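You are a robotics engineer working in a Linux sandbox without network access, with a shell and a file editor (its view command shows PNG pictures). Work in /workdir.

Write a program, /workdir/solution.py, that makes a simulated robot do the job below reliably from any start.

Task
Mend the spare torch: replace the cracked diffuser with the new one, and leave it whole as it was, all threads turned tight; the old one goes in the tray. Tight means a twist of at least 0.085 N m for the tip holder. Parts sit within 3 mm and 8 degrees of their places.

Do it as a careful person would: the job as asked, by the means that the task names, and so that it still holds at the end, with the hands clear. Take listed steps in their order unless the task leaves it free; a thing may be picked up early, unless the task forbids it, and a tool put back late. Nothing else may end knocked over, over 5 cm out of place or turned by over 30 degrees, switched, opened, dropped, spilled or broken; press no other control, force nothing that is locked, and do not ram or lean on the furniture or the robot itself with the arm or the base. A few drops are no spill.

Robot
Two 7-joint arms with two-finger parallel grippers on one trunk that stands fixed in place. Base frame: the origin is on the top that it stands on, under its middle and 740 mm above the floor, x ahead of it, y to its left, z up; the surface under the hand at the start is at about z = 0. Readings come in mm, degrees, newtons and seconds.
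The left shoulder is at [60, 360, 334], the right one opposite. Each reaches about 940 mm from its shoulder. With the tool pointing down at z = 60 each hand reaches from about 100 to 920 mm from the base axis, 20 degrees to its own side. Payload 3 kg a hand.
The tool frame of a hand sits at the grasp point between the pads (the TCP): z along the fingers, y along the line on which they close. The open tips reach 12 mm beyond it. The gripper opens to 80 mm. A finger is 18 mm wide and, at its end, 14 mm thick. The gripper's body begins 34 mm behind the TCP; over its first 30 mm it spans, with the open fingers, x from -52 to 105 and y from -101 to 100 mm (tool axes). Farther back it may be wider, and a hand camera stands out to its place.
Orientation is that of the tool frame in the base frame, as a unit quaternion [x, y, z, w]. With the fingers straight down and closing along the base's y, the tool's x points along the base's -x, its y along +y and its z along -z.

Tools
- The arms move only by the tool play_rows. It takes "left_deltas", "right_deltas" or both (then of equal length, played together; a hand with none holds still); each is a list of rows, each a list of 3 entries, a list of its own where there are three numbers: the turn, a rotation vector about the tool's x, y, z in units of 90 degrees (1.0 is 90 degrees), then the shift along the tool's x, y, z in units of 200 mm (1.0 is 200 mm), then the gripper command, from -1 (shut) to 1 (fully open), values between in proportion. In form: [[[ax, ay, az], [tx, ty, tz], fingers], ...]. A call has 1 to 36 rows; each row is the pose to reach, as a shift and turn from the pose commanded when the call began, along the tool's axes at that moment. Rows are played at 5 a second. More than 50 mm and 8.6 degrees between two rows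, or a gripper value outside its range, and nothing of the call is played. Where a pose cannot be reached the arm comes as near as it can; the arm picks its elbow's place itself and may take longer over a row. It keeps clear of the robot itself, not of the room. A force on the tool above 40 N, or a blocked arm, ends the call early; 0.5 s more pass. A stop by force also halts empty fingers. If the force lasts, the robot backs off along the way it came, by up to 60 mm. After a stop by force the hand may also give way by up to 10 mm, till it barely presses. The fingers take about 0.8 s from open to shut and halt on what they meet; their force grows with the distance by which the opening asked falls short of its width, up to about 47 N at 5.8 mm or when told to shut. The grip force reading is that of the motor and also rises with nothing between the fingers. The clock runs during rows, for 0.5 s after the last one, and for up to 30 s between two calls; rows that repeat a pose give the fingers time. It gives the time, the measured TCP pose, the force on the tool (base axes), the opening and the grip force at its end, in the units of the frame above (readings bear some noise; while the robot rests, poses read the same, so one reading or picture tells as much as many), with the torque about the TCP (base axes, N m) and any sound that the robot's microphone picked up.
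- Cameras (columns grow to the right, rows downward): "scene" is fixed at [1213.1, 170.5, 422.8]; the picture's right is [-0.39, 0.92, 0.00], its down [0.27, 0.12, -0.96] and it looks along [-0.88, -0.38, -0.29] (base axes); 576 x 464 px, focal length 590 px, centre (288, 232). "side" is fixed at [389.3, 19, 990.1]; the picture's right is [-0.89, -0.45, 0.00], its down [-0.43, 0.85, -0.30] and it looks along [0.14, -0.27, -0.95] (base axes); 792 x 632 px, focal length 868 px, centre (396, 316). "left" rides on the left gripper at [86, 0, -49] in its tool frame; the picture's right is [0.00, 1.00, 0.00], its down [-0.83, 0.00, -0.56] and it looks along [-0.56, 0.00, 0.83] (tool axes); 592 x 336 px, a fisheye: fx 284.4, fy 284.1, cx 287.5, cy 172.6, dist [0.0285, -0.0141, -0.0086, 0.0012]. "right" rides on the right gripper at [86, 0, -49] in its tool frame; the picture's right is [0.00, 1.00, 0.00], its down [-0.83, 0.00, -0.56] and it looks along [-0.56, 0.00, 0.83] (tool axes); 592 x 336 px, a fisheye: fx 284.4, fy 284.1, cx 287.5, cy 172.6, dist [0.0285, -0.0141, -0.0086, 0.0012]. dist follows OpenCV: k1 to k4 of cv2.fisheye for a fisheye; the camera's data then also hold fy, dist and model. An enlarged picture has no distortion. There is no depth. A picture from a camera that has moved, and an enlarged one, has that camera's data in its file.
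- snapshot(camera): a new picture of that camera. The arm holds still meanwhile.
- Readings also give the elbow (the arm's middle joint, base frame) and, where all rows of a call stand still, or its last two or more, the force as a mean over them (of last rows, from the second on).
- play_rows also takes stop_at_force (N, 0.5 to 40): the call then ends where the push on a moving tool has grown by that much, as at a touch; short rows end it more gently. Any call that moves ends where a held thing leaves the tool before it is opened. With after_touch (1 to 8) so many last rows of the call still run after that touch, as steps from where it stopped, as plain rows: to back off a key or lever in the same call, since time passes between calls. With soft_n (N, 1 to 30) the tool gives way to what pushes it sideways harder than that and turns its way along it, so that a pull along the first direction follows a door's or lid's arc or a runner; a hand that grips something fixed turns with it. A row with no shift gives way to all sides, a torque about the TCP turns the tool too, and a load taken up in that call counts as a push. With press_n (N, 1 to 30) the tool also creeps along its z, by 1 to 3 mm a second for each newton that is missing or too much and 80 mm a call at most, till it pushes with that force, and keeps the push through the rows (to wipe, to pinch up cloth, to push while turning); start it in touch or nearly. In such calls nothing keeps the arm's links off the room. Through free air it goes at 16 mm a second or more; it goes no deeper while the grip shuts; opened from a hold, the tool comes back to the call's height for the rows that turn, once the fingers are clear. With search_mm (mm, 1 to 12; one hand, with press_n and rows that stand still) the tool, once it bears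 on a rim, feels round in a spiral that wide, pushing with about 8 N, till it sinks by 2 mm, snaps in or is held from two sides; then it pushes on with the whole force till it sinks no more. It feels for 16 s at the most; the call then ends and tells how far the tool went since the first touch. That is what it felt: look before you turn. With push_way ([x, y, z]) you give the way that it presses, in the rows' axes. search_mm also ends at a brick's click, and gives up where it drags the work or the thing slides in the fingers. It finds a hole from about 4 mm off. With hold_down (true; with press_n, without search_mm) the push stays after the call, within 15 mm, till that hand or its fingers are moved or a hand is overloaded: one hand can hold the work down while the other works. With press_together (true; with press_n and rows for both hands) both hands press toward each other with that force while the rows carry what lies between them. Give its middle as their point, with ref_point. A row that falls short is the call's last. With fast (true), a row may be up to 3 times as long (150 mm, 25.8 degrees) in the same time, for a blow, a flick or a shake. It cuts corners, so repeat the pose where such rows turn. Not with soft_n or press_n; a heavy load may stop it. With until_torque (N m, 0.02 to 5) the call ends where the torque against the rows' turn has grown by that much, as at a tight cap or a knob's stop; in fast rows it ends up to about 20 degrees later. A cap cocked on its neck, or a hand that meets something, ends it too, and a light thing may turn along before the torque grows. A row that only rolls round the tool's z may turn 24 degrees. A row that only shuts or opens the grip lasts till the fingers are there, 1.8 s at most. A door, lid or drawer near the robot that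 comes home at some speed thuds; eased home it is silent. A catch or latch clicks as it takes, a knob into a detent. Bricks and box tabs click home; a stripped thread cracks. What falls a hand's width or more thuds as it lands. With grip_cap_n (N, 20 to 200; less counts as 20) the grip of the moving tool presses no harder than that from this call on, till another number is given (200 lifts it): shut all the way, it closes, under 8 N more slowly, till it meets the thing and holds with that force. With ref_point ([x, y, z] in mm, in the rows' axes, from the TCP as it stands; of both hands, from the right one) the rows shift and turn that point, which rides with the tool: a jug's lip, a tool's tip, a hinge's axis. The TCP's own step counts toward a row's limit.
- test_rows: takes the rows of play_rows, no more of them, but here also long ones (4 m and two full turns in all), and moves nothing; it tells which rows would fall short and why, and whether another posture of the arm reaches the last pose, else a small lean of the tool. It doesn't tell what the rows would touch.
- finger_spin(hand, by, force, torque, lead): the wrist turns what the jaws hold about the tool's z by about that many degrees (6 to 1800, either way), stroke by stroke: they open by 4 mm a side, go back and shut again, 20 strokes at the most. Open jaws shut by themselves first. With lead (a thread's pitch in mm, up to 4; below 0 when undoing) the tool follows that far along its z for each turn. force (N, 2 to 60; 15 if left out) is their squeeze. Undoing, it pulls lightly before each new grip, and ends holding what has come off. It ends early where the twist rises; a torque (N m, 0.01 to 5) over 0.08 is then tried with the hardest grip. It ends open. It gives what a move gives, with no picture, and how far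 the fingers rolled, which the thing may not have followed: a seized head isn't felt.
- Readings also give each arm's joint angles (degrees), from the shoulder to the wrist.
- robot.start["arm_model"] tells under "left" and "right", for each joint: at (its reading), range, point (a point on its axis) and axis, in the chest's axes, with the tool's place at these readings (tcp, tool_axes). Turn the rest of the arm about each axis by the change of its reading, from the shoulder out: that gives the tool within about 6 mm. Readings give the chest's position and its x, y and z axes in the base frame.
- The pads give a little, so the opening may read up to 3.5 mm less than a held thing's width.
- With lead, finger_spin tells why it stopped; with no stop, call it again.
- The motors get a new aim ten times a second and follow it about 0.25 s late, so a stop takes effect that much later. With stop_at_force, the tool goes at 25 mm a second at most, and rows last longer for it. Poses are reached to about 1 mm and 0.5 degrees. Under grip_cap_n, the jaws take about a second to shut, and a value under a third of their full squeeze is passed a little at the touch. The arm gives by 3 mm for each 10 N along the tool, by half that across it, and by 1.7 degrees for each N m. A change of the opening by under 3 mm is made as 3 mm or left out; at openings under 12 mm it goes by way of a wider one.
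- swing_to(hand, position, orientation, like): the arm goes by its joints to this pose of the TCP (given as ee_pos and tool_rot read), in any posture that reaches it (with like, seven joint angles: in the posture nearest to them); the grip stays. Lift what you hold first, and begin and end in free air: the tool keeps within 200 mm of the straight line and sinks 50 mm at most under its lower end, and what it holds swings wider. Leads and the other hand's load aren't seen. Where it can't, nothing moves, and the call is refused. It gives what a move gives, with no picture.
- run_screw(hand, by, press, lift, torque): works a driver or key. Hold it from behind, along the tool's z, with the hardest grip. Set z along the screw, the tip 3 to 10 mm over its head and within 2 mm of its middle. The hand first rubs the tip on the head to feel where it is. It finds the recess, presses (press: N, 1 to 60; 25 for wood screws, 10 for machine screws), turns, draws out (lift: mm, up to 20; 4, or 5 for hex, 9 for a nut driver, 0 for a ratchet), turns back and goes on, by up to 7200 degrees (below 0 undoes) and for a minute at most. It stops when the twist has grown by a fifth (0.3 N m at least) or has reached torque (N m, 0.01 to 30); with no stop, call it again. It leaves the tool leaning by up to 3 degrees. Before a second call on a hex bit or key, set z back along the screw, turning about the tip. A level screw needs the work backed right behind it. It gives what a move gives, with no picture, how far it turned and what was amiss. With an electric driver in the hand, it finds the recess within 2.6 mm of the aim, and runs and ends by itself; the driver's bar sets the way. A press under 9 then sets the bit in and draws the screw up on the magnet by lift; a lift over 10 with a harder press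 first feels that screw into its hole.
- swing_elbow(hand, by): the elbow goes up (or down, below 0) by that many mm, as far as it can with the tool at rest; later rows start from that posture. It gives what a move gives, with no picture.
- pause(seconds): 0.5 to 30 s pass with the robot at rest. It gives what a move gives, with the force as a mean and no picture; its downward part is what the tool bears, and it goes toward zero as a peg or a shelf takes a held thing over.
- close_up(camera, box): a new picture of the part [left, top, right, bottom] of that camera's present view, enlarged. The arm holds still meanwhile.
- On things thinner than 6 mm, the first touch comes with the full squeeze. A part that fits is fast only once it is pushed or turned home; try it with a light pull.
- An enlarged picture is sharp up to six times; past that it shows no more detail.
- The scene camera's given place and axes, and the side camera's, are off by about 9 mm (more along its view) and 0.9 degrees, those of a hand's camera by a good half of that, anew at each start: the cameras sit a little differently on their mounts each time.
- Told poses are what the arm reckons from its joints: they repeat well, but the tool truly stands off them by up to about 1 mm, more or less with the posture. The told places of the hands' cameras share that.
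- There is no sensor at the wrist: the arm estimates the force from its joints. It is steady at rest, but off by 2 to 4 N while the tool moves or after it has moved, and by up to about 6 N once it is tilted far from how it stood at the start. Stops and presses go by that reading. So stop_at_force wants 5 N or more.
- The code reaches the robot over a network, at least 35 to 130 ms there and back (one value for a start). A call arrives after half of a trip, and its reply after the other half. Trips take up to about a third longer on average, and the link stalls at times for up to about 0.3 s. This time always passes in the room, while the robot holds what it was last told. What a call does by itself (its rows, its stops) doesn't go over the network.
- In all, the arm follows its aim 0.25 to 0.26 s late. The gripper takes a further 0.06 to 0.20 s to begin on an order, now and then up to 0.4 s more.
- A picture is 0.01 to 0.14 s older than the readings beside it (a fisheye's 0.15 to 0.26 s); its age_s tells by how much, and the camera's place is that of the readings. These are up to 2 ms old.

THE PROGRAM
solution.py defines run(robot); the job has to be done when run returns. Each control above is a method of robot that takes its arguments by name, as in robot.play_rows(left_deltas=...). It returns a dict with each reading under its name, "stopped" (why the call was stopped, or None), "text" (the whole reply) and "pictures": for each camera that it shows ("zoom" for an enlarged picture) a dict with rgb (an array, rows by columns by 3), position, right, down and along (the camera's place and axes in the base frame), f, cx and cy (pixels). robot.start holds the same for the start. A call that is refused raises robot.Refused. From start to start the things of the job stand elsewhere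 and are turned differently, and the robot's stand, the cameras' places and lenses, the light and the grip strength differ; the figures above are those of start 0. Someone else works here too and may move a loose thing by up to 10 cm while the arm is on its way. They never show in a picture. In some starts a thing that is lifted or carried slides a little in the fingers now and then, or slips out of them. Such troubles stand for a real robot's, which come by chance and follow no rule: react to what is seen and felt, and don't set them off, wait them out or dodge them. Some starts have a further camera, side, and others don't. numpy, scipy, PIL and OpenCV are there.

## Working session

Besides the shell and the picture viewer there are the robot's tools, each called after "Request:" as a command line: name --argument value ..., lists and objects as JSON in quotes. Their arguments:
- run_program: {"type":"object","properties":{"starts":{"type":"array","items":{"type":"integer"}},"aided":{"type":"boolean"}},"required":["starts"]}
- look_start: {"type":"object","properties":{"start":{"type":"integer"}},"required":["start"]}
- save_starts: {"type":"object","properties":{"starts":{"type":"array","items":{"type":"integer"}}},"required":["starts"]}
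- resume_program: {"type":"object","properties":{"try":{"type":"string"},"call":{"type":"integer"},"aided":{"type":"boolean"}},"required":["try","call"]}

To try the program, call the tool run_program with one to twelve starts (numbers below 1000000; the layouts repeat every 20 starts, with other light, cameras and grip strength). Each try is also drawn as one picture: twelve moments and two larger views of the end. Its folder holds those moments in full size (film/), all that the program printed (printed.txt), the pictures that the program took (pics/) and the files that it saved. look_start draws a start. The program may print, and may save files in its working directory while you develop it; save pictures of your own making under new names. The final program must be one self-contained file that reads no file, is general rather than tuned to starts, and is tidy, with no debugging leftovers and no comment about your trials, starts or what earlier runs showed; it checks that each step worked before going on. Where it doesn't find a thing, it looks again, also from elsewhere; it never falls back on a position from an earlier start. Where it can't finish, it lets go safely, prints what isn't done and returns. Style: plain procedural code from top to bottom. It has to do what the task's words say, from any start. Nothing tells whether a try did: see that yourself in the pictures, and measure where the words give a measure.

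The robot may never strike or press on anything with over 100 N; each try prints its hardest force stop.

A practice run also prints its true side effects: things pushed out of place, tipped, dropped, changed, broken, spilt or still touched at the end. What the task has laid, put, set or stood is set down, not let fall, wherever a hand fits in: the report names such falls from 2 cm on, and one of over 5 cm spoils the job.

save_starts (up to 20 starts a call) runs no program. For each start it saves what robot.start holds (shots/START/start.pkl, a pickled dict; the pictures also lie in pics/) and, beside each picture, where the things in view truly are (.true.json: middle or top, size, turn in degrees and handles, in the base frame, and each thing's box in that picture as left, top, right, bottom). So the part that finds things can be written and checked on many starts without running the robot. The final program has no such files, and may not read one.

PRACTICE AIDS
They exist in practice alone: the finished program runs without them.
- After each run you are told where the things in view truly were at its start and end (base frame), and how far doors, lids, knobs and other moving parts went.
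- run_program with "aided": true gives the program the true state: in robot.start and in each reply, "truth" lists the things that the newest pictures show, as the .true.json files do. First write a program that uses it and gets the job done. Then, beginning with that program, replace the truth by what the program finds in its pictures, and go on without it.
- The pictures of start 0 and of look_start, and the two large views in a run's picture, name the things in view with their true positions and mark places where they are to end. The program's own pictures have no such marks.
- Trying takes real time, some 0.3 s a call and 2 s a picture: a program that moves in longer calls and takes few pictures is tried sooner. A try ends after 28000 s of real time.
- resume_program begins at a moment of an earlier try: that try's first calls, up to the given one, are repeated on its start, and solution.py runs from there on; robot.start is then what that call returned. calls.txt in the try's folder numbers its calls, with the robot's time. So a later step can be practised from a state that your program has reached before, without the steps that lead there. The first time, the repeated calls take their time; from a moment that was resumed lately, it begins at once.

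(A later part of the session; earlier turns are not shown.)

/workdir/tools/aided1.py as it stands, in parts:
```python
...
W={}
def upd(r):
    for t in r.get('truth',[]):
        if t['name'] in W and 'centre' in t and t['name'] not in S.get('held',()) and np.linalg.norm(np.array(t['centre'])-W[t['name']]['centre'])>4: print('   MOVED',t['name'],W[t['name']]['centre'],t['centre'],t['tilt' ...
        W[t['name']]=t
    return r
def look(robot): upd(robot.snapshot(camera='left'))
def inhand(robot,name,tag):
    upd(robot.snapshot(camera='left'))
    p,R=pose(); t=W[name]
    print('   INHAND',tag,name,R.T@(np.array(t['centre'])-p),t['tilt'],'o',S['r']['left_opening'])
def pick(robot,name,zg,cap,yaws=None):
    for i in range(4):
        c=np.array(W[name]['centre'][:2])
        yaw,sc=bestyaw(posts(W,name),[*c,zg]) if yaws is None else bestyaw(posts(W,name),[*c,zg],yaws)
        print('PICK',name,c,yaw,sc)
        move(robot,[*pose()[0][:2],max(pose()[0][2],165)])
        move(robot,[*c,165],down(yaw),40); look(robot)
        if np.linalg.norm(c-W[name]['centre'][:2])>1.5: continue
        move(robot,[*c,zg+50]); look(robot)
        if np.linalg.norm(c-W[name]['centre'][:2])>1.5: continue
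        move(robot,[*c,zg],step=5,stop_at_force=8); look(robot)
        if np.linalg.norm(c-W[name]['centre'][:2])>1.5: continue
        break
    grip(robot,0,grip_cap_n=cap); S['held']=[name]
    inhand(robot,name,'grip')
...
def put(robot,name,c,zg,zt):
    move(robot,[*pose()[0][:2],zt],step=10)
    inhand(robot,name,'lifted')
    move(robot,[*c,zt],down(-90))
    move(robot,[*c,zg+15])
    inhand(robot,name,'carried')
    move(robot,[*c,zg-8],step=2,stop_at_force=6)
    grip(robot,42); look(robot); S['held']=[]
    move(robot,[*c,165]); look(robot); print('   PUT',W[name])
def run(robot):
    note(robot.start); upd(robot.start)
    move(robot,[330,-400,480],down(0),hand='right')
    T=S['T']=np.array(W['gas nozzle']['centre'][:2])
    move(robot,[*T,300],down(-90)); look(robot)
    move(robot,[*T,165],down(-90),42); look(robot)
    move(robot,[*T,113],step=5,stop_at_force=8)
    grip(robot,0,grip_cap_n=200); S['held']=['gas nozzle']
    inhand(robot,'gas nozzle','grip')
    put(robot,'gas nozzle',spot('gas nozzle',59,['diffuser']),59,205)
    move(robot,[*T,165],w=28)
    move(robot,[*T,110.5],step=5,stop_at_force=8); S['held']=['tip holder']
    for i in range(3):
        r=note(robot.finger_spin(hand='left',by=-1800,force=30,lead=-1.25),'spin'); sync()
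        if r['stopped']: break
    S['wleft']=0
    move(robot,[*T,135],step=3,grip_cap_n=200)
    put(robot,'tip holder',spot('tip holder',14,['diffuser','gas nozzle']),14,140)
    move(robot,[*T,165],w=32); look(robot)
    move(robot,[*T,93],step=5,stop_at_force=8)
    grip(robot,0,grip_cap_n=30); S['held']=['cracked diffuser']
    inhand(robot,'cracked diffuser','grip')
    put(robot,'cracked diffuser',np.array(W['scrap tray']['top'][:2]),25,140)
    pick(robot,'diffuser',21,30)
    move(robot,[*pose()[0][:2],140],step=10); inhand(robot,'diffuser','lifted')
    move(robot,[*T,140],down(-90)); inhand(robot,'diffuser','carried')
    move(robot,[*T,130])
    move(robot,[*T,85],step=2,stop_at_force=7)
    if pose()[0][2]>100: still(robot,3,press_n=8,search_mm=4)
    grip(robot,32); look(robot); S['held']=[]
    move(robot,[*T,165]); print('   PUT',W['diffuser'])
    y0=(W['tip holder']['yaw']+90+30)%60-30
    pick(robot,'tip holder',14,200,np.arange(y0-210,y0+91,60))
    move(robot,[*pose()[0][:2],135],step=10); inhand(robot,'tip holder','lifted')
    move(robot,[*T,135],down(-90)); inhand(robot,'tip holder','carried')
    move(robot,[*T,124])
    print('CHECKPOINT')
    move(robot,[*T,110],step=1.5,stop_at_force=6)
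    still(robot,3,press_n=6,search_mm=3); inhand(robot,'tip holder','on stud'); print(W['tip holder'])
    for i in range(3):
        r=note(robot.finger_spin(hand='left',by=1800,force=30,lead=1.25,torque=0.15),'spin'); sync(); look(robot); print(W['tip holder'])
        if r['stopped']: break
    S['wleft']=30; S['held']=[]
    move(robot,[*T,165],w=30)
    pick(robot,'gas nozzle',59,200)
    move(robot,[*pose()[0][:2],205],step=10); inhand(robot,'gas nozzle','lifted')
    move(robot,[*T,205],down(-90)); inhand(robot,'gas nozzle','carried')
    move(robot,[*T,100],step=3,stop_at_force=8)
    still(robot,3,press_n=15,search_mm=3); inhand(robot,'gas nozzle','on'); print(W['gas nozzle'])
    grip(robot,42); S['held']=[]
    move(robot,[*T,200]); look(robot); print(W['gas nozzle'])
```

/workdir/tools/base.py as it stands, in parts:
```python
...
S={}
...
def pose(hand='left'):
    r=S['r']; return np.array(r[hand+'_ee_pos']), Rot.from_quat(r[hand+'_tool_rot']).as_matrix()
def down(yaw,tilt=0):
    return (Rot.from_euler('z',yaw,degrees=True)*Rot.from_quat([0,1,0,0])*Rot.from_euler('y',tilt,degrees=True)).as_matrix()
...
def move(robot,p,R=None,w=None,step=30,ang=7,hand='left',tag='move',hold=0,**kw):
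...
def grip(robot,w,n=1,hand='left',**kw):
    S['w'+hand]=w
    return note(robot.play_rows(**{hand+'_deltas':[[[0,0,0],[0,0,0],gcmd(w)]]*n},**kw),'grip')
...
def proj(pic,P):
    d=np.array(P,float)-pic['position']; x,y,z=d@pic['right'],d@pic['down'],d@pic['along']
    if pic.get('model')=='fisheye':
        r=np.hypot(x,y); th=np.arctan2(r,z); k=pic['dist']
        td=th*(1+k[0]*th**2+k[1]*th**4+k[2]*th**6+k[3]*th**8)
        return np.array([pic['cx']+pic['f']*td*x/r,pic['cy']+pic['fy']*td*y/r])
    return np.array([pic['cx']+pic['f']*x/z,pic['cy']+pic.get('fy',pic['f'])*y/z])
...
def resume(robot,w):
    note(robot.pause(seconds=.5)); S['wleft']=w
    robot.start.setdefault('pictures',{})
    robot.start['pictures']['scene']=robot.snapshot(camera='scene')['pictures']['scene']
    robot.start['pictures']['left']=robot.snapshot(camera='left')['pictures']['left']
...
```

Request:
run_program --starts '[0]' --aided true

```text
start 0: the program ran to its end; ended at 366 s after 107 calls; force stops 0; side effects: none; picture: runs/010_start0/film.png
truly, at the start (base frame, mm): diffuser middle [311.0, -105.0, 12.0], turned 180.0 degrees; tip holder middle [425.0, -190.0, 116.0], turned -180.0 degrees; gas nozzle middle [425.0, -190.0, 96.0], turned -180.0 degrees; scrap tray top [655.0, -140.0, 4.0], turned -180.0 degrees; leaflet middle [535.0, -474.0, 133.0], turned -178.0 degrees; tray middle [655.0, -140.0, 12.0], turned -180.0 degrees
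truly, at the end (base frame, mm): diffuser middle [425.0, -191.0, 84.0], turned -150.0 degrees; tip holder middle [425.0, -190.0, 116.0], turned -106.0 degrees; gas nozzle middle [425.0, -190.0, 96.0], turned -179.0 degrees; cracked diffuser middle [655.0, -141.0, 16.0], turned 179.0 degrees; scrap tray top [655.0, -140.0, 4.0], turned 180.0 degrees; tray middle [655.0, -140.0, 12.0], turned 180.0 degrees; leaflet middle [535.0, -474.0, 133.0], turned -178.0 degrees; mouse middle [802.0, -189.0, 11.0], turned -95.0 degrees; wax tin middle [800.0, -280.0, 10.0], turned 180.0 degrees; ladybird middle [799.0, -94.0, 10.0], turned -100.0 degrees
.0, 136.0]}
[move[ 425. -190.  165.]] t=335.6 p=[424.8, -189.9, 164.8] yaw=-75.7 z=[-0.1 -0.5] F=[0.9, 0.2, -0.1] T=[0.21, 0.19, -0.18] o=29.7 g=0.0 stop=None
PICK gas nozzle [445. -90.] -90 25.0
[move[ 424.8 -189.9  165. ]] t=336.5 p=[424.9, -190.0, 164.8] yaw=-75.7 z=[-0.1 -0.5] F=[0.7, 0.1, 0.2] T=[0.21, 0.19, -0.19] o=29.7 g=0.1 stop=None
[move[445. -90. 165.]] t=337.9 p=[444.1, -89.7, 165.2] yaw=-89.9 z=[ 0.   -0.16] F=[0.8, 0.4, 0.4] T=[-0.02, 0.0, -0.23] o=39.7 g=0.1 stop=None
[move[445. -90. 109.]] t=338.9 p=[444.7, -89.8, 109.4] yaw=-89.7 z=[0.08 0.08] F=[0.6, 1.4, 0.2] T=[0.05, 0.19, -0.03] o=39.7 g=0.1 stop=None
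[move[445. -90.  59.]] t=341.6 p=[444.1, -89.8, 58.7] yaw=-89.7 z=[0.08 0.08] F=[0.1, 1.4, 1.4] T=[0.14, 0.1, 0.12] o=39.7 g=0.0 stop=None
[grip] t=342.7 p=[444.1, -89.9, 58.9] yaw=-89.7 z=[0.08 0.08] F=[0.7, 1.3, 1.5] T=[0.14, 0.16, 0.12] o=24.6 g=46.7 stop=None
   INHAND grip gas nozzle [-0.12 -0.12 16.9 ] 1 o 24.6
[move[444.1 -89.9 205. ]] t=346.4 p=[443.0, -90.1, 205.3] yaw=-89.7 z=[0.08 0.08] F=[0.3, 1.1, -0.6] T=[0.15, 0.02, -0.27] o=24.6 g=46.9 stop=None
   INHAND lifted gas nozzle [ 0.08 -0.02 17.3 ] 1 o 24.6
[move[ 425. -190.  205.]] t=347.9 p=[425.1, -190.3, 205.2] yaw=-89.7 z=[0.08 0.08] F=[3.3, 1.2, -0.8] T=[0.02, 0.53, -0.22] o=24.6 g=47.2 stop=None
   INHAND carried gas nozzle [ 0.28 -0.12 17.2 ] 1 o 24.6
[move[ 425. -190.  100.]] t=354.8 p=[424.6, -190.0, 121.1] yaw=-89.7 z=[0. 0.] F=[1.6, -0.2, -2.4] T=[0.17, 0.33, -0.15] o=24.6 g=47.2 stop=stopped in row 30 (left hand): the force on the tool changed by as much as was asked; the 
[still] t=363.8 p=[425.7, -190.3, 112.5] yaw=-89.8 z=[-0.08 -0.24] F=[1.3, 1.3, 1.0] T=[0.04, 0.32, 0.06] o=24.6 g=46.9 stop=stopped in row 3 (left hand): it sank and bears again, or is held from two sides; the comm
       ['the left tool went since the first touch: [0.6, 0.3, -5.9]', 'heard: snap']
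   INHAND on gas nozzle [ 0.37 -0.68 16.5 ] 1 o 24.6
{'name': 'gas nozzle', 'centre': [425.0, -190.0, 96.0], 'size': [25.0, 25.0, 84.0], 'yaw': -179.0, 'tilt': 1, 'foot_top_z': [54.0, 138.0]}
[grip] t=364.9 p=[425.7, -190.3, 112.5] yaw=-89.8 z=[-0.16 -0.32] F=[1.5, 0.6, 0.9] T=[0.06, 0.24, 0.06] o=41.6 g=0.0 stop=None
[move[ 425. -190.  200.]] t=366.1 p=[424.7, -189.9, 199.8] yaw=-89.8 z=[-0.08 -0.24] F=[0.3, 0.5, -0.1] T=[-0.03, 0.2, -0.19] o=41.6 g=0.1 stop=None
{'name': 'gas nozzle', 'centre': [425.0, -190.0, 96.0], 'size': [25.0, 25.0, 84.0], 'yaw': -179.0, 'tilt': 1, 'foot_top_z': [54.0, 138.0]}
```

```bash
cd /workdir; d=runs/010_start0; tail -1 $d/calls.txt; grep -v "^\[move.*stop=None" $d/printed.txt | cut -c1-230 
```

```text
107 366.1 s snapshot
[] t=0.0 p=[481.9, 56.9, 392.4] yaw=-0.0 z=[0. 0.] F=[0.0, 0.0, 0.0] T=[0.0, 0.0, 0.0] o=79.9 g=0.1 stop=None
[grip] t=10.9 p=[424.9, -190.4, 113.0] yaw=-90.2 z=[0.   0.16] F=[1.6, 0.3, 0.7] T=[0.13, 0.12, 0.11] o=24.6 g=46.4 stop=None
   INHAND grip gas nozzle [ 0.35  0.1  17.  ] 0 o 24.6
SPOT gas nozzle (np.float64(23.881966011250107), array([445., -90.]))
       ['heard: pop']
   INHAND lifted gas nozzle [ 0.17 -0.38 17.  ] 1 o 24.6
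   INHAND carried gas nozzle [ 0.75  0.2  16.7 ] 1 o 24.6
[move[445. -90.  51.]] t=19.5 p=[445.5, -90.2, 59.1] yaw=-90.2 z=[-0.08  0.08] F=[-0.4, 1.3, 0.5] T=[0.07, 0.01, -0.04] o=24.6 g=46.7 stop=stopped in row 10 (left hand): the force on the tool changed by as much as was asked; the 
[grip] t=20.7 p=[445.5, -90.2, 59.1] yaw=-90.2 z=[-0.08  0.08] F=[-0.4, 1.2, 0.5] T=[0.05, -0.01, -0.04] o=41.6 g=0.0 stop=None
   PUT {'name': 'gas nozzle', 'centre': [445.0, -90.0, 42.0], 'size': [25.0, 25.0, 84.0], 'yaw': -180.0, 'tilt': 0, 'foot_top_z': [0.0, 84.0]}
[spin] t=90.1 p=[425.0, -190.1, 113.8] yaw=69.9 z=[0.06 0.32] F=[0.9, -0.2, -0.5] T=[0.0, 0.15, -0.1] o=22.4 g=0.0 stop=None
       ['fingers rolled: -880.0', 'strokes: 6']
[spin] t=147.2 p=[425.9, -189.0, 121.2] yaw=69.6 z=[-0.48  0.09] F=[0.5, 0.6, 0.7] T=[0.15, 0.27, -0.19] o=13.5 g=28.1 stop=it has come off its thread and is still held
       ['fingers rolled: -720.0', 'strokes: 5', 'stopped: it has come off its thread and is still held']
SPOT tip holder (np.float64(-1.5482580628090288), array([565., -50.]))
   INHAND lifted tip holder [ 0.85 -0.27 -5.5 ] 1 o 13.5
   INHAND carried tip holder [ 1.2  -0.01 -5.1 ] 1 o 13.5
[move[565. -50.   6.]] t=159.0 p=[563.7, -50.1, 14.7] yaw=-89.6 z=[-0.16 -0.  ] F=[2.3, 1.1, 1.1] T=[0.1, 0.6, -0.06] o=13.5 g=28.4 stop=stopped in row 10 (left hand): the force on the tool changed by as much as was asked; the 
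[grip] t=160.2 p=[563.8, -50.1, 14.7] yaw=-89.6 z=[-0.16 -0.  ] F=[2.2, 1.1, 0.8] T=[0.09, 0.55, -0.06] o=42.4 g=0.2 stop=None
   PUT {'name': 'tip holder', 'centre': [564.0, -50.0, 20.0], 'size': [14.0, 16.0, 40.0], 'yaw': -180.0, 'tilt': 0, 'foot_top_z': [0.0, 40.0]}
[grip] t=169.5 p=[424.8, -189.4, 92.9] yaw=-89.6 z=[-0.16 -0.  ] F=[0.0, 0.6, 0.1] T=[0.26, 0.27, -0.19] o=17.3 g=28.2 stop=None
   INHAND grip cracked diffuser [-0.6   0.22  8.9 ] 0 o 17.3
   INHAND lifted cracked diffuser [-0.61  0.01  8.2 ] 0 o 17.3
   INHAND carried cracked diffuser [-0.9  0.1  9.1] 0 o 17.3
[move[ 655. -140.   17.]] t=177.6 p=[654.9, -140.3, 24.5] yaw=-90.1 z=[0. 0.] F=[-0.1, 2.7, 2.2] T=[-0.08, 0.19, 0.19] o=17.3 g=28.0 stop=stopped in row 11 (left hand): the force on the tool changed by as much as was asked; the 
[grip] t=178.6 p=[654.8, -140.2, 24.3] yaw=-90.1 z=[0. 0.] F=[0.3, 2.8, 1.3] T=[-0.09, 0.19, 0.19] o=42.4 g=0.0 stop=None
   PUT {'name': 'cracked diffuser', 'centre': [655.0, -141.0, 16.0], 'size': [18.0, 18.0, 24.0], 'yaw': 179.0, 'tilt': 0, 'foot_top_z': [4.0, 28.0]}
PICK diffuser [ 311. -105.] -120 24.1
[grip] t=190.2 p=[311.3, -104.2, 20.8] yaw=-120.3 z=[ 0.06 -0.1 ] F=[0.0, 0.1, 0.6] T=[0.28, 0.14, 0.06] o=17.3 g=26.6 stop=None
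   INHAND grip diffuser [-0.83  0.13  8.8 ] 0 o 17.3
   INHAND lifted diffuser [-1.04 -0.22  8.7 ] 0 o 17.3
   INHAND carried diffuser [-1.4  -0.27  8.9 ] 0 o 17.3
[move[ 425. -190.   85.]] t=200.8 p=[424.7, -189.4, 92.6] yaw=-90.2 z=[0. 0.] F=[0.8, 1.0, 1.6] T=[0.17, 0.27, 0.12] o=17.3 g=26.7 stop=stopped in row 22 (left hand): the force on the tool changed by as much as was asked; the 
[grip] t=201.8 p=[424.8, -189.5, 92.5] yaw=-90.2 z=[0. 0.] F=[1.0, 0.9, 1.0] T=[0.15, 0.28, 0.12] o=32.4 g=0.1 stop=None
   PUT {'name': 'diffuser', 'centre': [425.0, -191.0, 84.0], 'size': [18.0, 18.0, 24.0], 'yaw': -150.0, 'tilt': 0, 'foot_top_z': [72.0, 96.0]}
PICK tip holder [564. -50.] -180.0 22.3
[grip] t=212.7 p=[564.0, -50.2, 13.9] yaw=-180.0 z=[ 0.11 -0.23] F=[0.4, 0.1, 1.3] T=[-0.14, 0.31, 0.14] o=15.1 g=47.1 stop=None
   INHAND grip tip holder [ 0.01 -0.18 -6.1 ] 0 o 15.1
   INHAND lifted tip holder [-0.69  0.23 -6.5 ] 0 o 15.1
   INHAND carried tip holder [ 0.22 -0.3  -5.8 ] 1 o 15.1
CHECKPOINT
[move[ 425. -190.  110.]] t=223.0 p=[424.9, -189.5, 114.8] yaw=-90.0 z=[0.08 0.08] F=[1.3, 0.6, 0.5] T=[0.15, 0.25, 0.17] o=15.1 g=47.2 stop=stopped in row 10 (left hand): the force on the tool changed by as much as was asked; the
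[still] t=227.1 p=[424.9, -189.4, 114.8] yaw=-90.0 z=[ 0.24 -0.41] F=[1.7, 0.2, 0.8] T=[0.16, 0.26, 0.2] o=15.1 g=47.3 stop=stopped in row 3 (left hand): it sank and bears again, or is held from two sides; the comm
       ['the left tool went since the first touch: [0.0, 0.1, 0.0]']
   INHAND on stud tip holder [-0.64  0.13 -6.2 ] 0 o 15.1
{'name': 'tip holder', 'centre': [425.0, -190.0, 121.0], 'size': [14.0, 16.0, 40.0], 'yaw': -90.0, 'tilt': 0, 'foot_top_z': [101.0, 141.0]}
[spin] t=289.7 p=[425.1, -190.1, 111.1] yaw=89.6 z=[-0.   -0.32] F=[0.6, 0.5, 0.4] T=[0.06, 0.09, 0.07] o=25.4 g=0.0 stop=None
       ['fingers rolled: 1080.0', 'strokes: 7']
{'name': 'tip holder', 'centre': [425.0, -190.0, 117.0], 'size': [14.0, 16.0, 40.0], 'yaw': -89.0, 'tilt': 0, 'foot_top_z': [97.0, 137.0]}
[spin] t=334.4 p=[425.3, -190.4, 109.5] yaw=-75.7 z=[-0.1 -0.5] F=[1.3, 0.8, 0.6] T=[0.15, 0.25, 0.01] o=25.7 g=0.1 stop=the twist at the wrist rose to the torque asked for
       ['fingers rolled: 399.0', 'strokes: 5', 'stopped: the twist at the wrist rose to the torque asked for']
{'name': 'tip holder', 'centre': [425.0, -190.0, 116.0], 'size': [14.0, 16.0, 40.0], 'yaw': -106.0, 'tilt': 0, 'foot_top_z': [96.0, 136.0]}
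PICK gas nozzle [445. -90.] -90 25.0
[grip] t=342.7 p=[444.1, -89.9, 58.9] yaw=-89.7 z=[0.08 0.08] F=[0.7, 1.3, 1.5] T=[0.14, 0.16, 0.12] o=24.6 g=46.7 stop=None
   INHAND grip gas nozzle [-0.12 -0.12 16.9 ] 1 o 24.6
   INHAND lifted gas nozzle [ 0.08 -0.02 17.3 ] 1 o 24.6
   INHAND carried gas nozzle [ 0.28 -0.12 17.2 ] 1 o 24.6
[move[ 425. -190.  100.]] t=354.8 p=[424.6, -190.0, 121.1] yaw=-89.7 z=[0. 0.] F=[1.6, -0.2, -2.4] T=[0.17, 0.33, -0.15] o=24.6 g=47.2 stop=stopped in row 30 (left hand): the force on the tool changed by as much as was asked; the 
[still] t=363.8 p=[425.7, -190.3, 112.5] yaw=-89.8 z=[-0.08 -0.24] F=[1.3, 1.3, 1.0] T=[0.04, 0.32, 0.06] o=24.6 g=46.9 stop=stopped in row 3 (left hand): it sank and bears again, or is held from two sides; the comm
       ['the left tool went since the first touch: [0.6, 0.3, -5.9]', 'heard: snap']
   INHAND on gas nozzle [ 0.37 -0.68 16.5 ] 1 o 24.6
{'name': 'gas nozzle', 'centre': [425.0, -190.0, 96.0], 'size': [25.0, 25.0, 84.0], 'yaw': -179.0, 'tilt': 1, 'foot_top_z': [54.0, 138.0]}
[grip] t=364.9 p=[425.7, -190.3, 112.5] yaw=-89.8 z=[-0.16 -0.32] F=[1.5, 0.6, 0.9] T=[0.06, 0.24, 0.06] o=41.6 g=0.0 stop=None
{'name': 'gas nozzle', 'centre': [425.0, -190.0, 96.0], 'size': [25.0, 25.0, 84.0], 'yaw': -179.0, 'tilt': 1, 'foot_top_z': [54.0, 138.0]}
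```

```bash
cd /workdir; grep -n spin runs/010_start0/calls.txt; cat > /tmp/e.py <<'EOF'
def hy(r): return [(t['yaw'],t['centre']) for t in r['truth'] if t['name']=='tip holder']
def run(robot):
    resume(robot,26)
    T=np.array([425,-190.])
    y=-76
    move(robot,[*T,110],down(y),26)
    grip(robot,0,grip_cap_n=200)
    print('loosen')
    for k in range(14):
        y+=4; r=move(robot,[*T,110],down(y)); r=robot.pause(seconds=.5); print('     ',r['left_wrist_torque'][2],hy(r))
    print('tighten')
    for k in range(34):
        y-=3; r=move(robot,[*T,110],down(y)); r=robot.pause(seconds=.5); print('     ',r['left_wrist_torque'][2],hy(r))
        if 'heard' in S['r']['text']: break
EOF
cat tools/base.py /tmp/e.py > solution.py
```

```text
21:21 90.1 s finger_spin
22:22 147.2 s finger_spin
84:84 289.7 s finger_spin
86:86 334.4 s finger_spin
```

Request:
resume_program --try "runs/010_start0" --call 86 --aided true

```text
start 0: the program ran to its end; ended at 428 s after 101 calls; force stops 0; side effects: tip holder is still touched; picture: runs/011_start0/film.png
truly, at the start (base frame, mm): diffuser middle [311.0, -105.0, 12.0], turned 180.0 degrees; tip holder middle [425.0, -190.0, 116.0], turned -180.0 degrees; gas nozzle middle [425.0, -190.0, 96.0], turned -180.0 degrees; scrap tray top [655.0, -140.0, 4.0], turned -180.0 degrees; leaflet middle [535.0, -474.0, 133.0], turned -178.0 degrees; tray middle [655.0, -140.0, 12.0], turned -180.0 degrees
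truly, at the end (base frame, mm): diffuser middle [425.0, -191.0, 84.0], turned -152.0 degrees; tip holder middle [425.0, -190.0, 116.0], turned -119.0 degrees; gas nozzle middle [445.0, -90.0, 42.0], turned -180.0 degrees; cracked diffuser middle [655.0, -141.0, 16.0], turned 179.0 degrees; scrap tray top [655.0, -140.0, 4.0], turned 180.0 degrees; tray middle [655.0, -140.0, 12.0], turned 180.0 degrees; leaflet middle [535.0, -474.0, 133.0], turned -178.0 degrees; mouse middle [802.0, -189.0, 11.0], turned -95.0 degrees; wax tin middle [800.0, -280.0, 10.0], turned 180.0 degrees; ladybird middle [799.0, -94.0, 10.0], turned -100.0 degrees
ove[ 425. -190.  110.]] t=404.1 p=[424.9, -189.7, 110.9] yaw=-85.1 z=[-0.01  0.16] F=[1.9, -0.2, 0.7] T=[0.16, 0.28, 0.14] o=13.5 g=47.2 stop=None
      -0.02 [(-113.0, [425.0, -190.0, 116.0])]
[move[ 425. -190.  110.]] t=406.0 p=[424.9, -189.7, 110.9] yaw=-88.1 z=[-0.    0.16] F=[0.0, 0.6, 0.8] T=[0.18, 0.12, 0.2] o=13.5 g=46.9 stop=None
      0.15 [(-115.0, [425.0, -190.0, 116.0])]
[move[ 425. -190.  110.]] t=407.9 p=[425.0, -189.7, 110.9] yaw=-91.0 z=[0.   0.16] F=[0.4, 1.1, 0.8] T=[0.16, 0.29, 0.32] o=13.8 g=47.3 stop=None
      0.13 [(-117.0, [425.0, -190.0, 116.0])]
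[move[ 425. -190.  110.]] t=409.7 p=[425.0, -189.7, 110.9] yaw=-93.8 z=[-0.08  0.08] F=[2.0, 1.4, -0.1] T=[0.12, 0.51, 0.28] o=13.8 g=47.8 stop=None
      0.09 [(-117.0, [425.0, -190.0, 116.0])]
[move[ 425. -190.  110.]] t=411.6 p=[425.0, -189.7, 110.9] yaw=-97.2 z=[0.01 0.16] F=[2.5, 1.5, 0.2] T=[0.23, 0.41, 0.24] o=14.0 g=47.0 stop=None
      0.1 [(-118.0, [425.0, -190.0, 116.0])]
[move[ 425. -190.  110.]] t=413.5 p=[425.1, -189.7, 110.9] yaw=-100.2 z=[0.01 0.16] F=[-0.1, 3.2, 1.6] T=[-0.04, 0.18, 0.07] o=14.3 g=47.1 stop=None
      0.0 [(-118.0, [425.0, -190.0, 116.0])]
[move[ 425. -190.  110.]] t=415.4 p=[425.1, -189.6, 110.9] yaw=-103.0 z=[0.02 0.16] F=[-0.9, 3.1, 2.3] T=[0.16, 0.25, -0.02] o=14.6 g=47.0 stop=None
      -0.04 [(-119.0, [425.0, -190.0, 116.0])]
[move[ 425. -190.  110.]] t=417.2 p=[425.1, -189.9, 110.9] yaw=-106.2 z=[0. 0.] F=[4.7, 0.0, 0.8] T=[0.17, 0.45, 0.19] o=14.6 g=47.3 stop=None
      0.09 [(-119.0, [425.0, -190.0, 116.0])]
[move[ 425. -190.  110.]] t=419.1 p=[425.0, -190.1, 111.0] yaw=-109.2 z=[0. 0.] F=[2.0, 0.4, 0.0] T=[-0.09, 0.29, -0.02] o=14.9 g=46.5 stop=None
      -0.13 [(-119.0, [425.0, -190.0, 116.0])]
[move[ 425. -190.  110.]] t=420.9 p=[425.1, -190.0, 111.0] yaw=-112.4 z=[0. 0.] F=[1.7, -0.5, 0.9] T=[-0.17, 0.28, -0.05] o=15.1 g=47.8 stop=None
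      -0.22 [(-119.0, [425.0, -190.0, 116.0])]
[move[ 425. -190.  110.]] t=422.8 p=[425.1, -190.1, 111.0] yaw=-115.3 z=[0. 0.] F=[0.9, 1.4, 2.4] T=[-0.12, 0.29, -0.14] o=15.1 g=46.2 stop=None
      -0.2 [(-119.0, [425.0, -190.0, 116.0])]
[move[ 425. -190.  110.]] t=424.7 p=[425.1, -189.9, 110.9] yaw=-118.4 z=[0. 0.] F=[1.4, 0.0, 0.2] T=[0.02, 0.33, -0.2] o=15.1 g=46.8 stop=None
      -0.3 [(-119.0, [425.0, -190.0, 116.0])]
[move[ 425. -190.  110.]] t=426.6 p=[425.2, -189.9, 110.9] yaw=-121.7 z=[0. 0.] F=[1.4, 0.5, 0.0] T=[0.05, 0.23, -0.16] o=15.1 g=46.9 stop=None
      -0.24 [(-119.0, [425.0, -190.0, 116.0])]
```

```bash
cd /workdir; d=runs/011_start0; sed -E 's/^\[move[^]]*\]\] t=[0-9.]+ p=\[[^]]*\] (yaw=[^ ]+).*(T=\[[^]]*\] o=[^ ]+).*/\1 \2/' $d/printed.txt | tr '\n' ' ' | sed 's/yaw=/\nyaw=/g' | cut -c1-150
```

```text
[] t=335.6 p=[425.3, -190.3, 109.5] 
yaw=-75.7 z=[-0.1 -0.5] F=[1.0, 0.8, 0.5] T=[0.15, 0.23, 0.01] o=25.7 g=0.1 stop=None 
yaw=-75.7 T=[0.21, 0.21, 0.02] o=25.7 [grip] t=337.6 p=[424.8, -189.8, 111.0] 
yaw=-75.7 z=[0.14 0.18] F=[1.7, 0.7, 0.2] T=[0.14, 0.18, -0.12] o=13.2 g=47.1 stop=None loosen 
yaw=-72.2 T=[0.08, 0.13, -0.13] o=13.2       -0.05 [(-102.0, [425.0, -190.0, 116.0])] 
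yaw=-68.1 T=[-0.06, 0.09, -0.11] o=13.2       -0.09 [(-98.0, [425.0, -190.0, 116.0])] 
yaw=-63.8 T=[0.08, 0.13, -0.12] o=13.2       -0.09 [(-94.0, [425.0, -190.0, 116.0])] 
yaw=-60.0 T=[0.18, 0.21, -0.12] o=13.2       -0.11 [(-90.0, [425.0, -190.0, 116.0])] 
yaw=-55.8 T=[0.15, 0.3, -0.14] o=13.2       -0.13 [(-86.0, [425.0, -190.0, 116.0])] 
yaw=-51.8 T=[0.27, 0.31, -0.25] o=13.2       -0.26 [(-82.0, [425.0, -190.0, 116.0])] 
yaw=-47.9 T=[0.19, 0.32, -0.24] o=13.2       -0.23 [(-78.0, [425.0, -190.0, 116.0])] 
yaw=-43.7 T=[0.31, 0.19, -0.19] o=13.2       -0.19 [(-74.0, [425.0, -190.0, 116.0])] 
yaw=-39.7 T=[0.18, 0.21, -0.22] o=13.2       -0.23 [(-70.0, [425.0, -190.0, 116.0])] 
yaw=-35.6 T=[0.13, 0.2, -0.25] o=13.2       -0.26 [(-66.0, [425.0, -190.0, 116.0])] 
yaw=-31.8 T=[0.12, 0.04, -0.23] o=13.2       -0.24 [(-62.0, [425.0, -190.0, 116.0])] 
yaw=-27.7 T=[0.17, 0.2, -0.21] o=13.2       -0.21 [(-58.0, [425.0, -190.0, 116.0])] 
yaw=-23.8 T=[0.2, 0.29, -0.21] o=13.2       -0.2 [(-54.0, [425.0, -190.0, 116.0])] 
yaw=-19.8 T=[0.27, 0.25, -0.25] o=13.2       -0.25 [(-50.0, [425.0, -190.0, 116.0])] tighten 
yaw=-22.7 T=[0.33, 0.17, -0.11] o=13.2       -0.1 [(-53.0, [425.0, -190.0, 116.0])] 
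yaw=-25.7 T=[0.35, 0.31, -0.07] o=13.2       -0.08 [(-56.0, [425.0, -190.0, 116.0])] 
yaw=-28.7 T=[0.19, 0.32, -0.09] o=13.2       -0.08 [(-59.0, [425.0, -190.0, 116.0])] 
yaw=-31.9 T=[0.15, 0.16, -0.05] o=13.2       -0.05 [(-62.0, [425.0, -190.0, 116.0])] 
yaw=-34.7 T=[0.14, 0.21, -0.05] o=13.2       -0.05 [(-65.0, [425.0, -190.0, 116.0])] 
yaw=-37.8 T=[0.0, 0.25, 0.01] o=13.2       0.01 [(-68.0, [425.0, -190.0, 116.0])] 
yaw=-40.7 T=[-0.06, 0.3, 0.01] o=13.2       0.01 [(-71.0, [425.0, -190.0, 116.0])] 
yaw=-43.8 T=[0.17, 0.38, 0.14] o=13.2       0.14 [(-74.0, [425.0, -190.0, 116.0])] 
yaw=-46.7 T=[-0.07, 0.29, -0.03] o=13.2       -0.02 [(-77.0, [425.0, -190.0, 116.0])] 
yaw=-49.8 T=[0.06, 0.27, -0.03] o=13.2       -0.03 [(-80.0, [425.0, -190.0, 116.0])] 
yaw=-52.6 T=[0.08, 0.38, -0.09] o=13.2       -0.09 [(-83.0, [425.0, -190.0, 116.0])] 
yaw=-55.8 T=[0.01, 0.27, -0.07] o=13.2       -0.07 [(-86.0, [425.0, -190.0, 116.0])] 
yaw=-58.6 T=[-0.02, 0.12, -0.01] o=13.2       -0.01 [(-89.0, [425.0, -190.0, 116.0])] 
yaw=-61.5 T=[0.15, 0.25, -0.02] o=13.2       -0.04 [(-92.0, [425.0, -190.0, 116.0])] 
yaw=-64.5 T=[0.15, 0.19, -0.03] o=13.2       -0.05 [(-95.0, [425.0, -190.0, 116.0])] 
yaw=-67.4 T=[0.31, 0.1, -0.14] o=13.2       -0.16 [(-98.0, [425.0, -190.0, 116.0])] 
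yaw=-70.6 T=[0.28, 0.17, -0.18] o=13.2       -0.24 [(-101.0, [425.0, -190.0, 116.0])] 
yaw=-73.5 T=[0.23, 0.19, -0.03] o=13.2       -0.12 [(-103.0, [425.0, -190.0, 116.0])] 
yaw=-76.4 T=[0.24, 0.15, -0.01] o=13.2       -0.14 [(-106.0, [425.0, -190.0, 116.0])] 
yaw=-79.3 T=[0.25, 0.08, 0.04] o=13.2       -0.05 [(-109.0, [425.0, -190.0, 116.0])] 
yaw=-82.3 T=[0.22, 0.22, 0.13] o=13.2       -0.03 [(-111.0, [425.0, -190.0, 116.0])] 
yaw=-85.1 T=[0.16, 0.28, 0.14] o=13.5       -0.02 [(-113.0, [425.0, -190.0, 116.0])] 
yaw=-88.1 T=[0.18, 0.12, 0.2] o=13.5       0.15 [(-115.0, [425.0, -190.0, 116.0])] 
yaw=-91.0 T=[0.16, 0.29, 0.32] o=13.8       0.13 [(-117.0, [425.0, -190.0, 116.0])] 
yaw=-93.8 T=[0.12, 0.51, 0.28] o=13.8       0.09 [(-117.0, [425.0, -190.0, 116.0])] 
yaw=-97.2 T=[0.23, 0.41, 0.24] o=14.0       0.1 [(-118.0, [425.0, -190.0, 116.0])] 
yaw=-100.2 T=[-0.04, 0.18, 0.07] o=14.3       0.0 [(-118.0, [425.0, -190.0, 116.0])] 
yaw=-103.0 T=[0.16, 0.25, -0.02] o=14.6       -0.04 [(-119.0, [425.0, -190.0, 116.0])] 
yaw=-106.2 T=[0.17, 0.45, 0.19] o=14.6       0.09 [(-119.0, [425.0, -190.0, 116.0])] 
yaw=-109.2 T=[-0.09, 0.29, -0.02] o=14.9       -0.13 [(-119.0, [425.0, -190.0, 116.0])] 
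yaw=-112.4 T=[-0.17, 0.28, -0.05] o=15.1       -0.22 [(-119.0, [425.0, -190.0, 116.0])] 
yaw=-115.3 T=[-0.12, 0.29, -0.14] o=15.1       -0.2 [(-119.0, [425.0, -190.0, 116.0])] 
yaw=-118.4 T=[0.02, 0.33, -0.2] o=15.1       -0.3 [(-119.0, [425.0, -190.0, 116.0])] 
yaw=-121.7 T=[0.05, 0.23, -0.16] o=15.1       -0.24 [(-119.0, [425.0, -190.0, 116.0])] 
```

```bash
cd /workdir; python3 - <<'EOF'
s=open('tools/aided1.py').read()
s=s.replace("np.arange(y0-210,y0+91,60)","np.arange(y0-180,y0+61,60)")
s=s.replace("""def inhand(robot,name,tag):
    upd(robot.snapshot(camera='left'))
    p,R=pose(); t=W[name]
""","""N=[0]
def rec(robot,tag,P=None,half=25):
    N[0]+=1; name=f'd{N[0]:02d}_'+tag.replace(' ','_')
    if P is None: r=robot.snapshot(camera='left'); pic=r['pictures']['left']
    else:
        pic=dict(robot.start['pictures']['left']); p,R=pose()
        pic['position']=p+R@[86,0,-49]; pic['right']=R@[0,1,0]; pic['down']=R@[-.8276,0,-.5613]; pic['along']=R@[-.5613,0,.8276]
        c=proj(pic,P); h=pic['f']*half/np.linalg.norm(np.array(P)-pic['position']); H,Wd=pic['rgb'].shape[:2]
        r=robot.close_up(camera='left',box=[float(v) for v in (max(0,c[0]-h),max(0,c[1]-h),min(Wd,c[0]+h),min(H,c[1]+h))]); pic=r['pictures']['zoom']
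    upd(r)
    pickle.dump((pic,{k:v for k,v in S['r'].items() if k not in('pictures','truth')},dict(W)),open(name+'.pkl','wb'))
def inhand(robot,name,tag):
    p,R=pose()
    rec(robot,name+' '+tag,p+R@[0,0,{'gas nozzle':25,'tip holder':0}.get(name,8)],45 if name=='gas nozzle' else 30)
    p,R=pose(); t=W[name]
""")
s=s.replace("""    move(robot,[*T,300],down(-90)); look(robot)
""","""    for p,y in (([450,80,330],-90),([*(T+[60,40]),300],0),([*(T+[0,60]),300],-180),([*(T+[0,30]),300],-90)):
        move(robot,p,down(y),80,step=40,ang=8); rec(robot,'survey')
    for y,dx,dy,z in ((-90,0,0,230),(-180,0,0,230),(-180,0,0,162),(-90,0,0,162),(0,0,0,162),(0,0,0,230),(-90,40,0,180),(-90,-40,0,180)):
        move(robot,[*(T+[dx,dy]),z],down(y),80,step=40,ang=8); rec(robot,'cal',[*T,138],20)
""")
s=s.replace("move(robot,[*c,165],down(yaw),40); look(robot)","move(robot,[*c,165],down(yaw),40); rec(robot,name+' hover')")
s=s.replace("move(robot,[*c,zg+50]); look(robot)","move(robot,[*c,zg+50]); rec(robot,name+' near',[*c,W[name]['foot_top_z'][1]],25)")
s=s.replace("move(robot,[*c,zg],step=5,stop_at_force=8); look(robot)","move(robot,[*c,zg],step=5,stop_at_force=8); rec(robot,name+' open',[*c,zg-10],35)")
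s=s.replace("grip(robot,42); look(robot); S['held']=[]\n    move(robot,[*c,165]); look(robot);","grip(robot,42); upd(S['r']); S['held']=[]\n    move(robot,[*c,165]); rec(robot,name+' put');")
s=s.replace("move(robot,[*T,165],w=28)\n","move(robot,[*T,165],w=28); rec(robot,'bare holder',[*T,110],30)\n")
s=s.replace("move(robot,[*T,165],w=32); look(robot)","move(robot,[*T,150],w=32); rec(robot,'bare old',[*T,95],30)")
s=s.replace("move(robot,[*T,165]); print('   PUT',W['diffuser'])","move(robot,[*T,150]); rec(robot,'bare new',[*T,95],30); print('   PUT',W['diffuser'])")
s=s.replace("move(robot,[*T,165],w=30)\n","move(robot,[*T,165],w=30); rec(robot,'screwed',[*T,110],30)\n")
s=s.replace("move(robot,[*T,200]); look(robot); print(W['gas nozzle'])","move(robot,[*T,162]); rec(robot,'end',[*T,138],20); move(robot,[*T,250]); rec(robot,'end');print(W['gas nozzle'])")
s=s.replace("move(robot,[*T,165],down(-90),42); look(robot)","move(robot,[*T,165],down(-90),42)")
open('tools/aided2.py','w').write(s)
EOF
cat tools/base.py tools/aided2.py > solution.py
```

```text
(no output)
```

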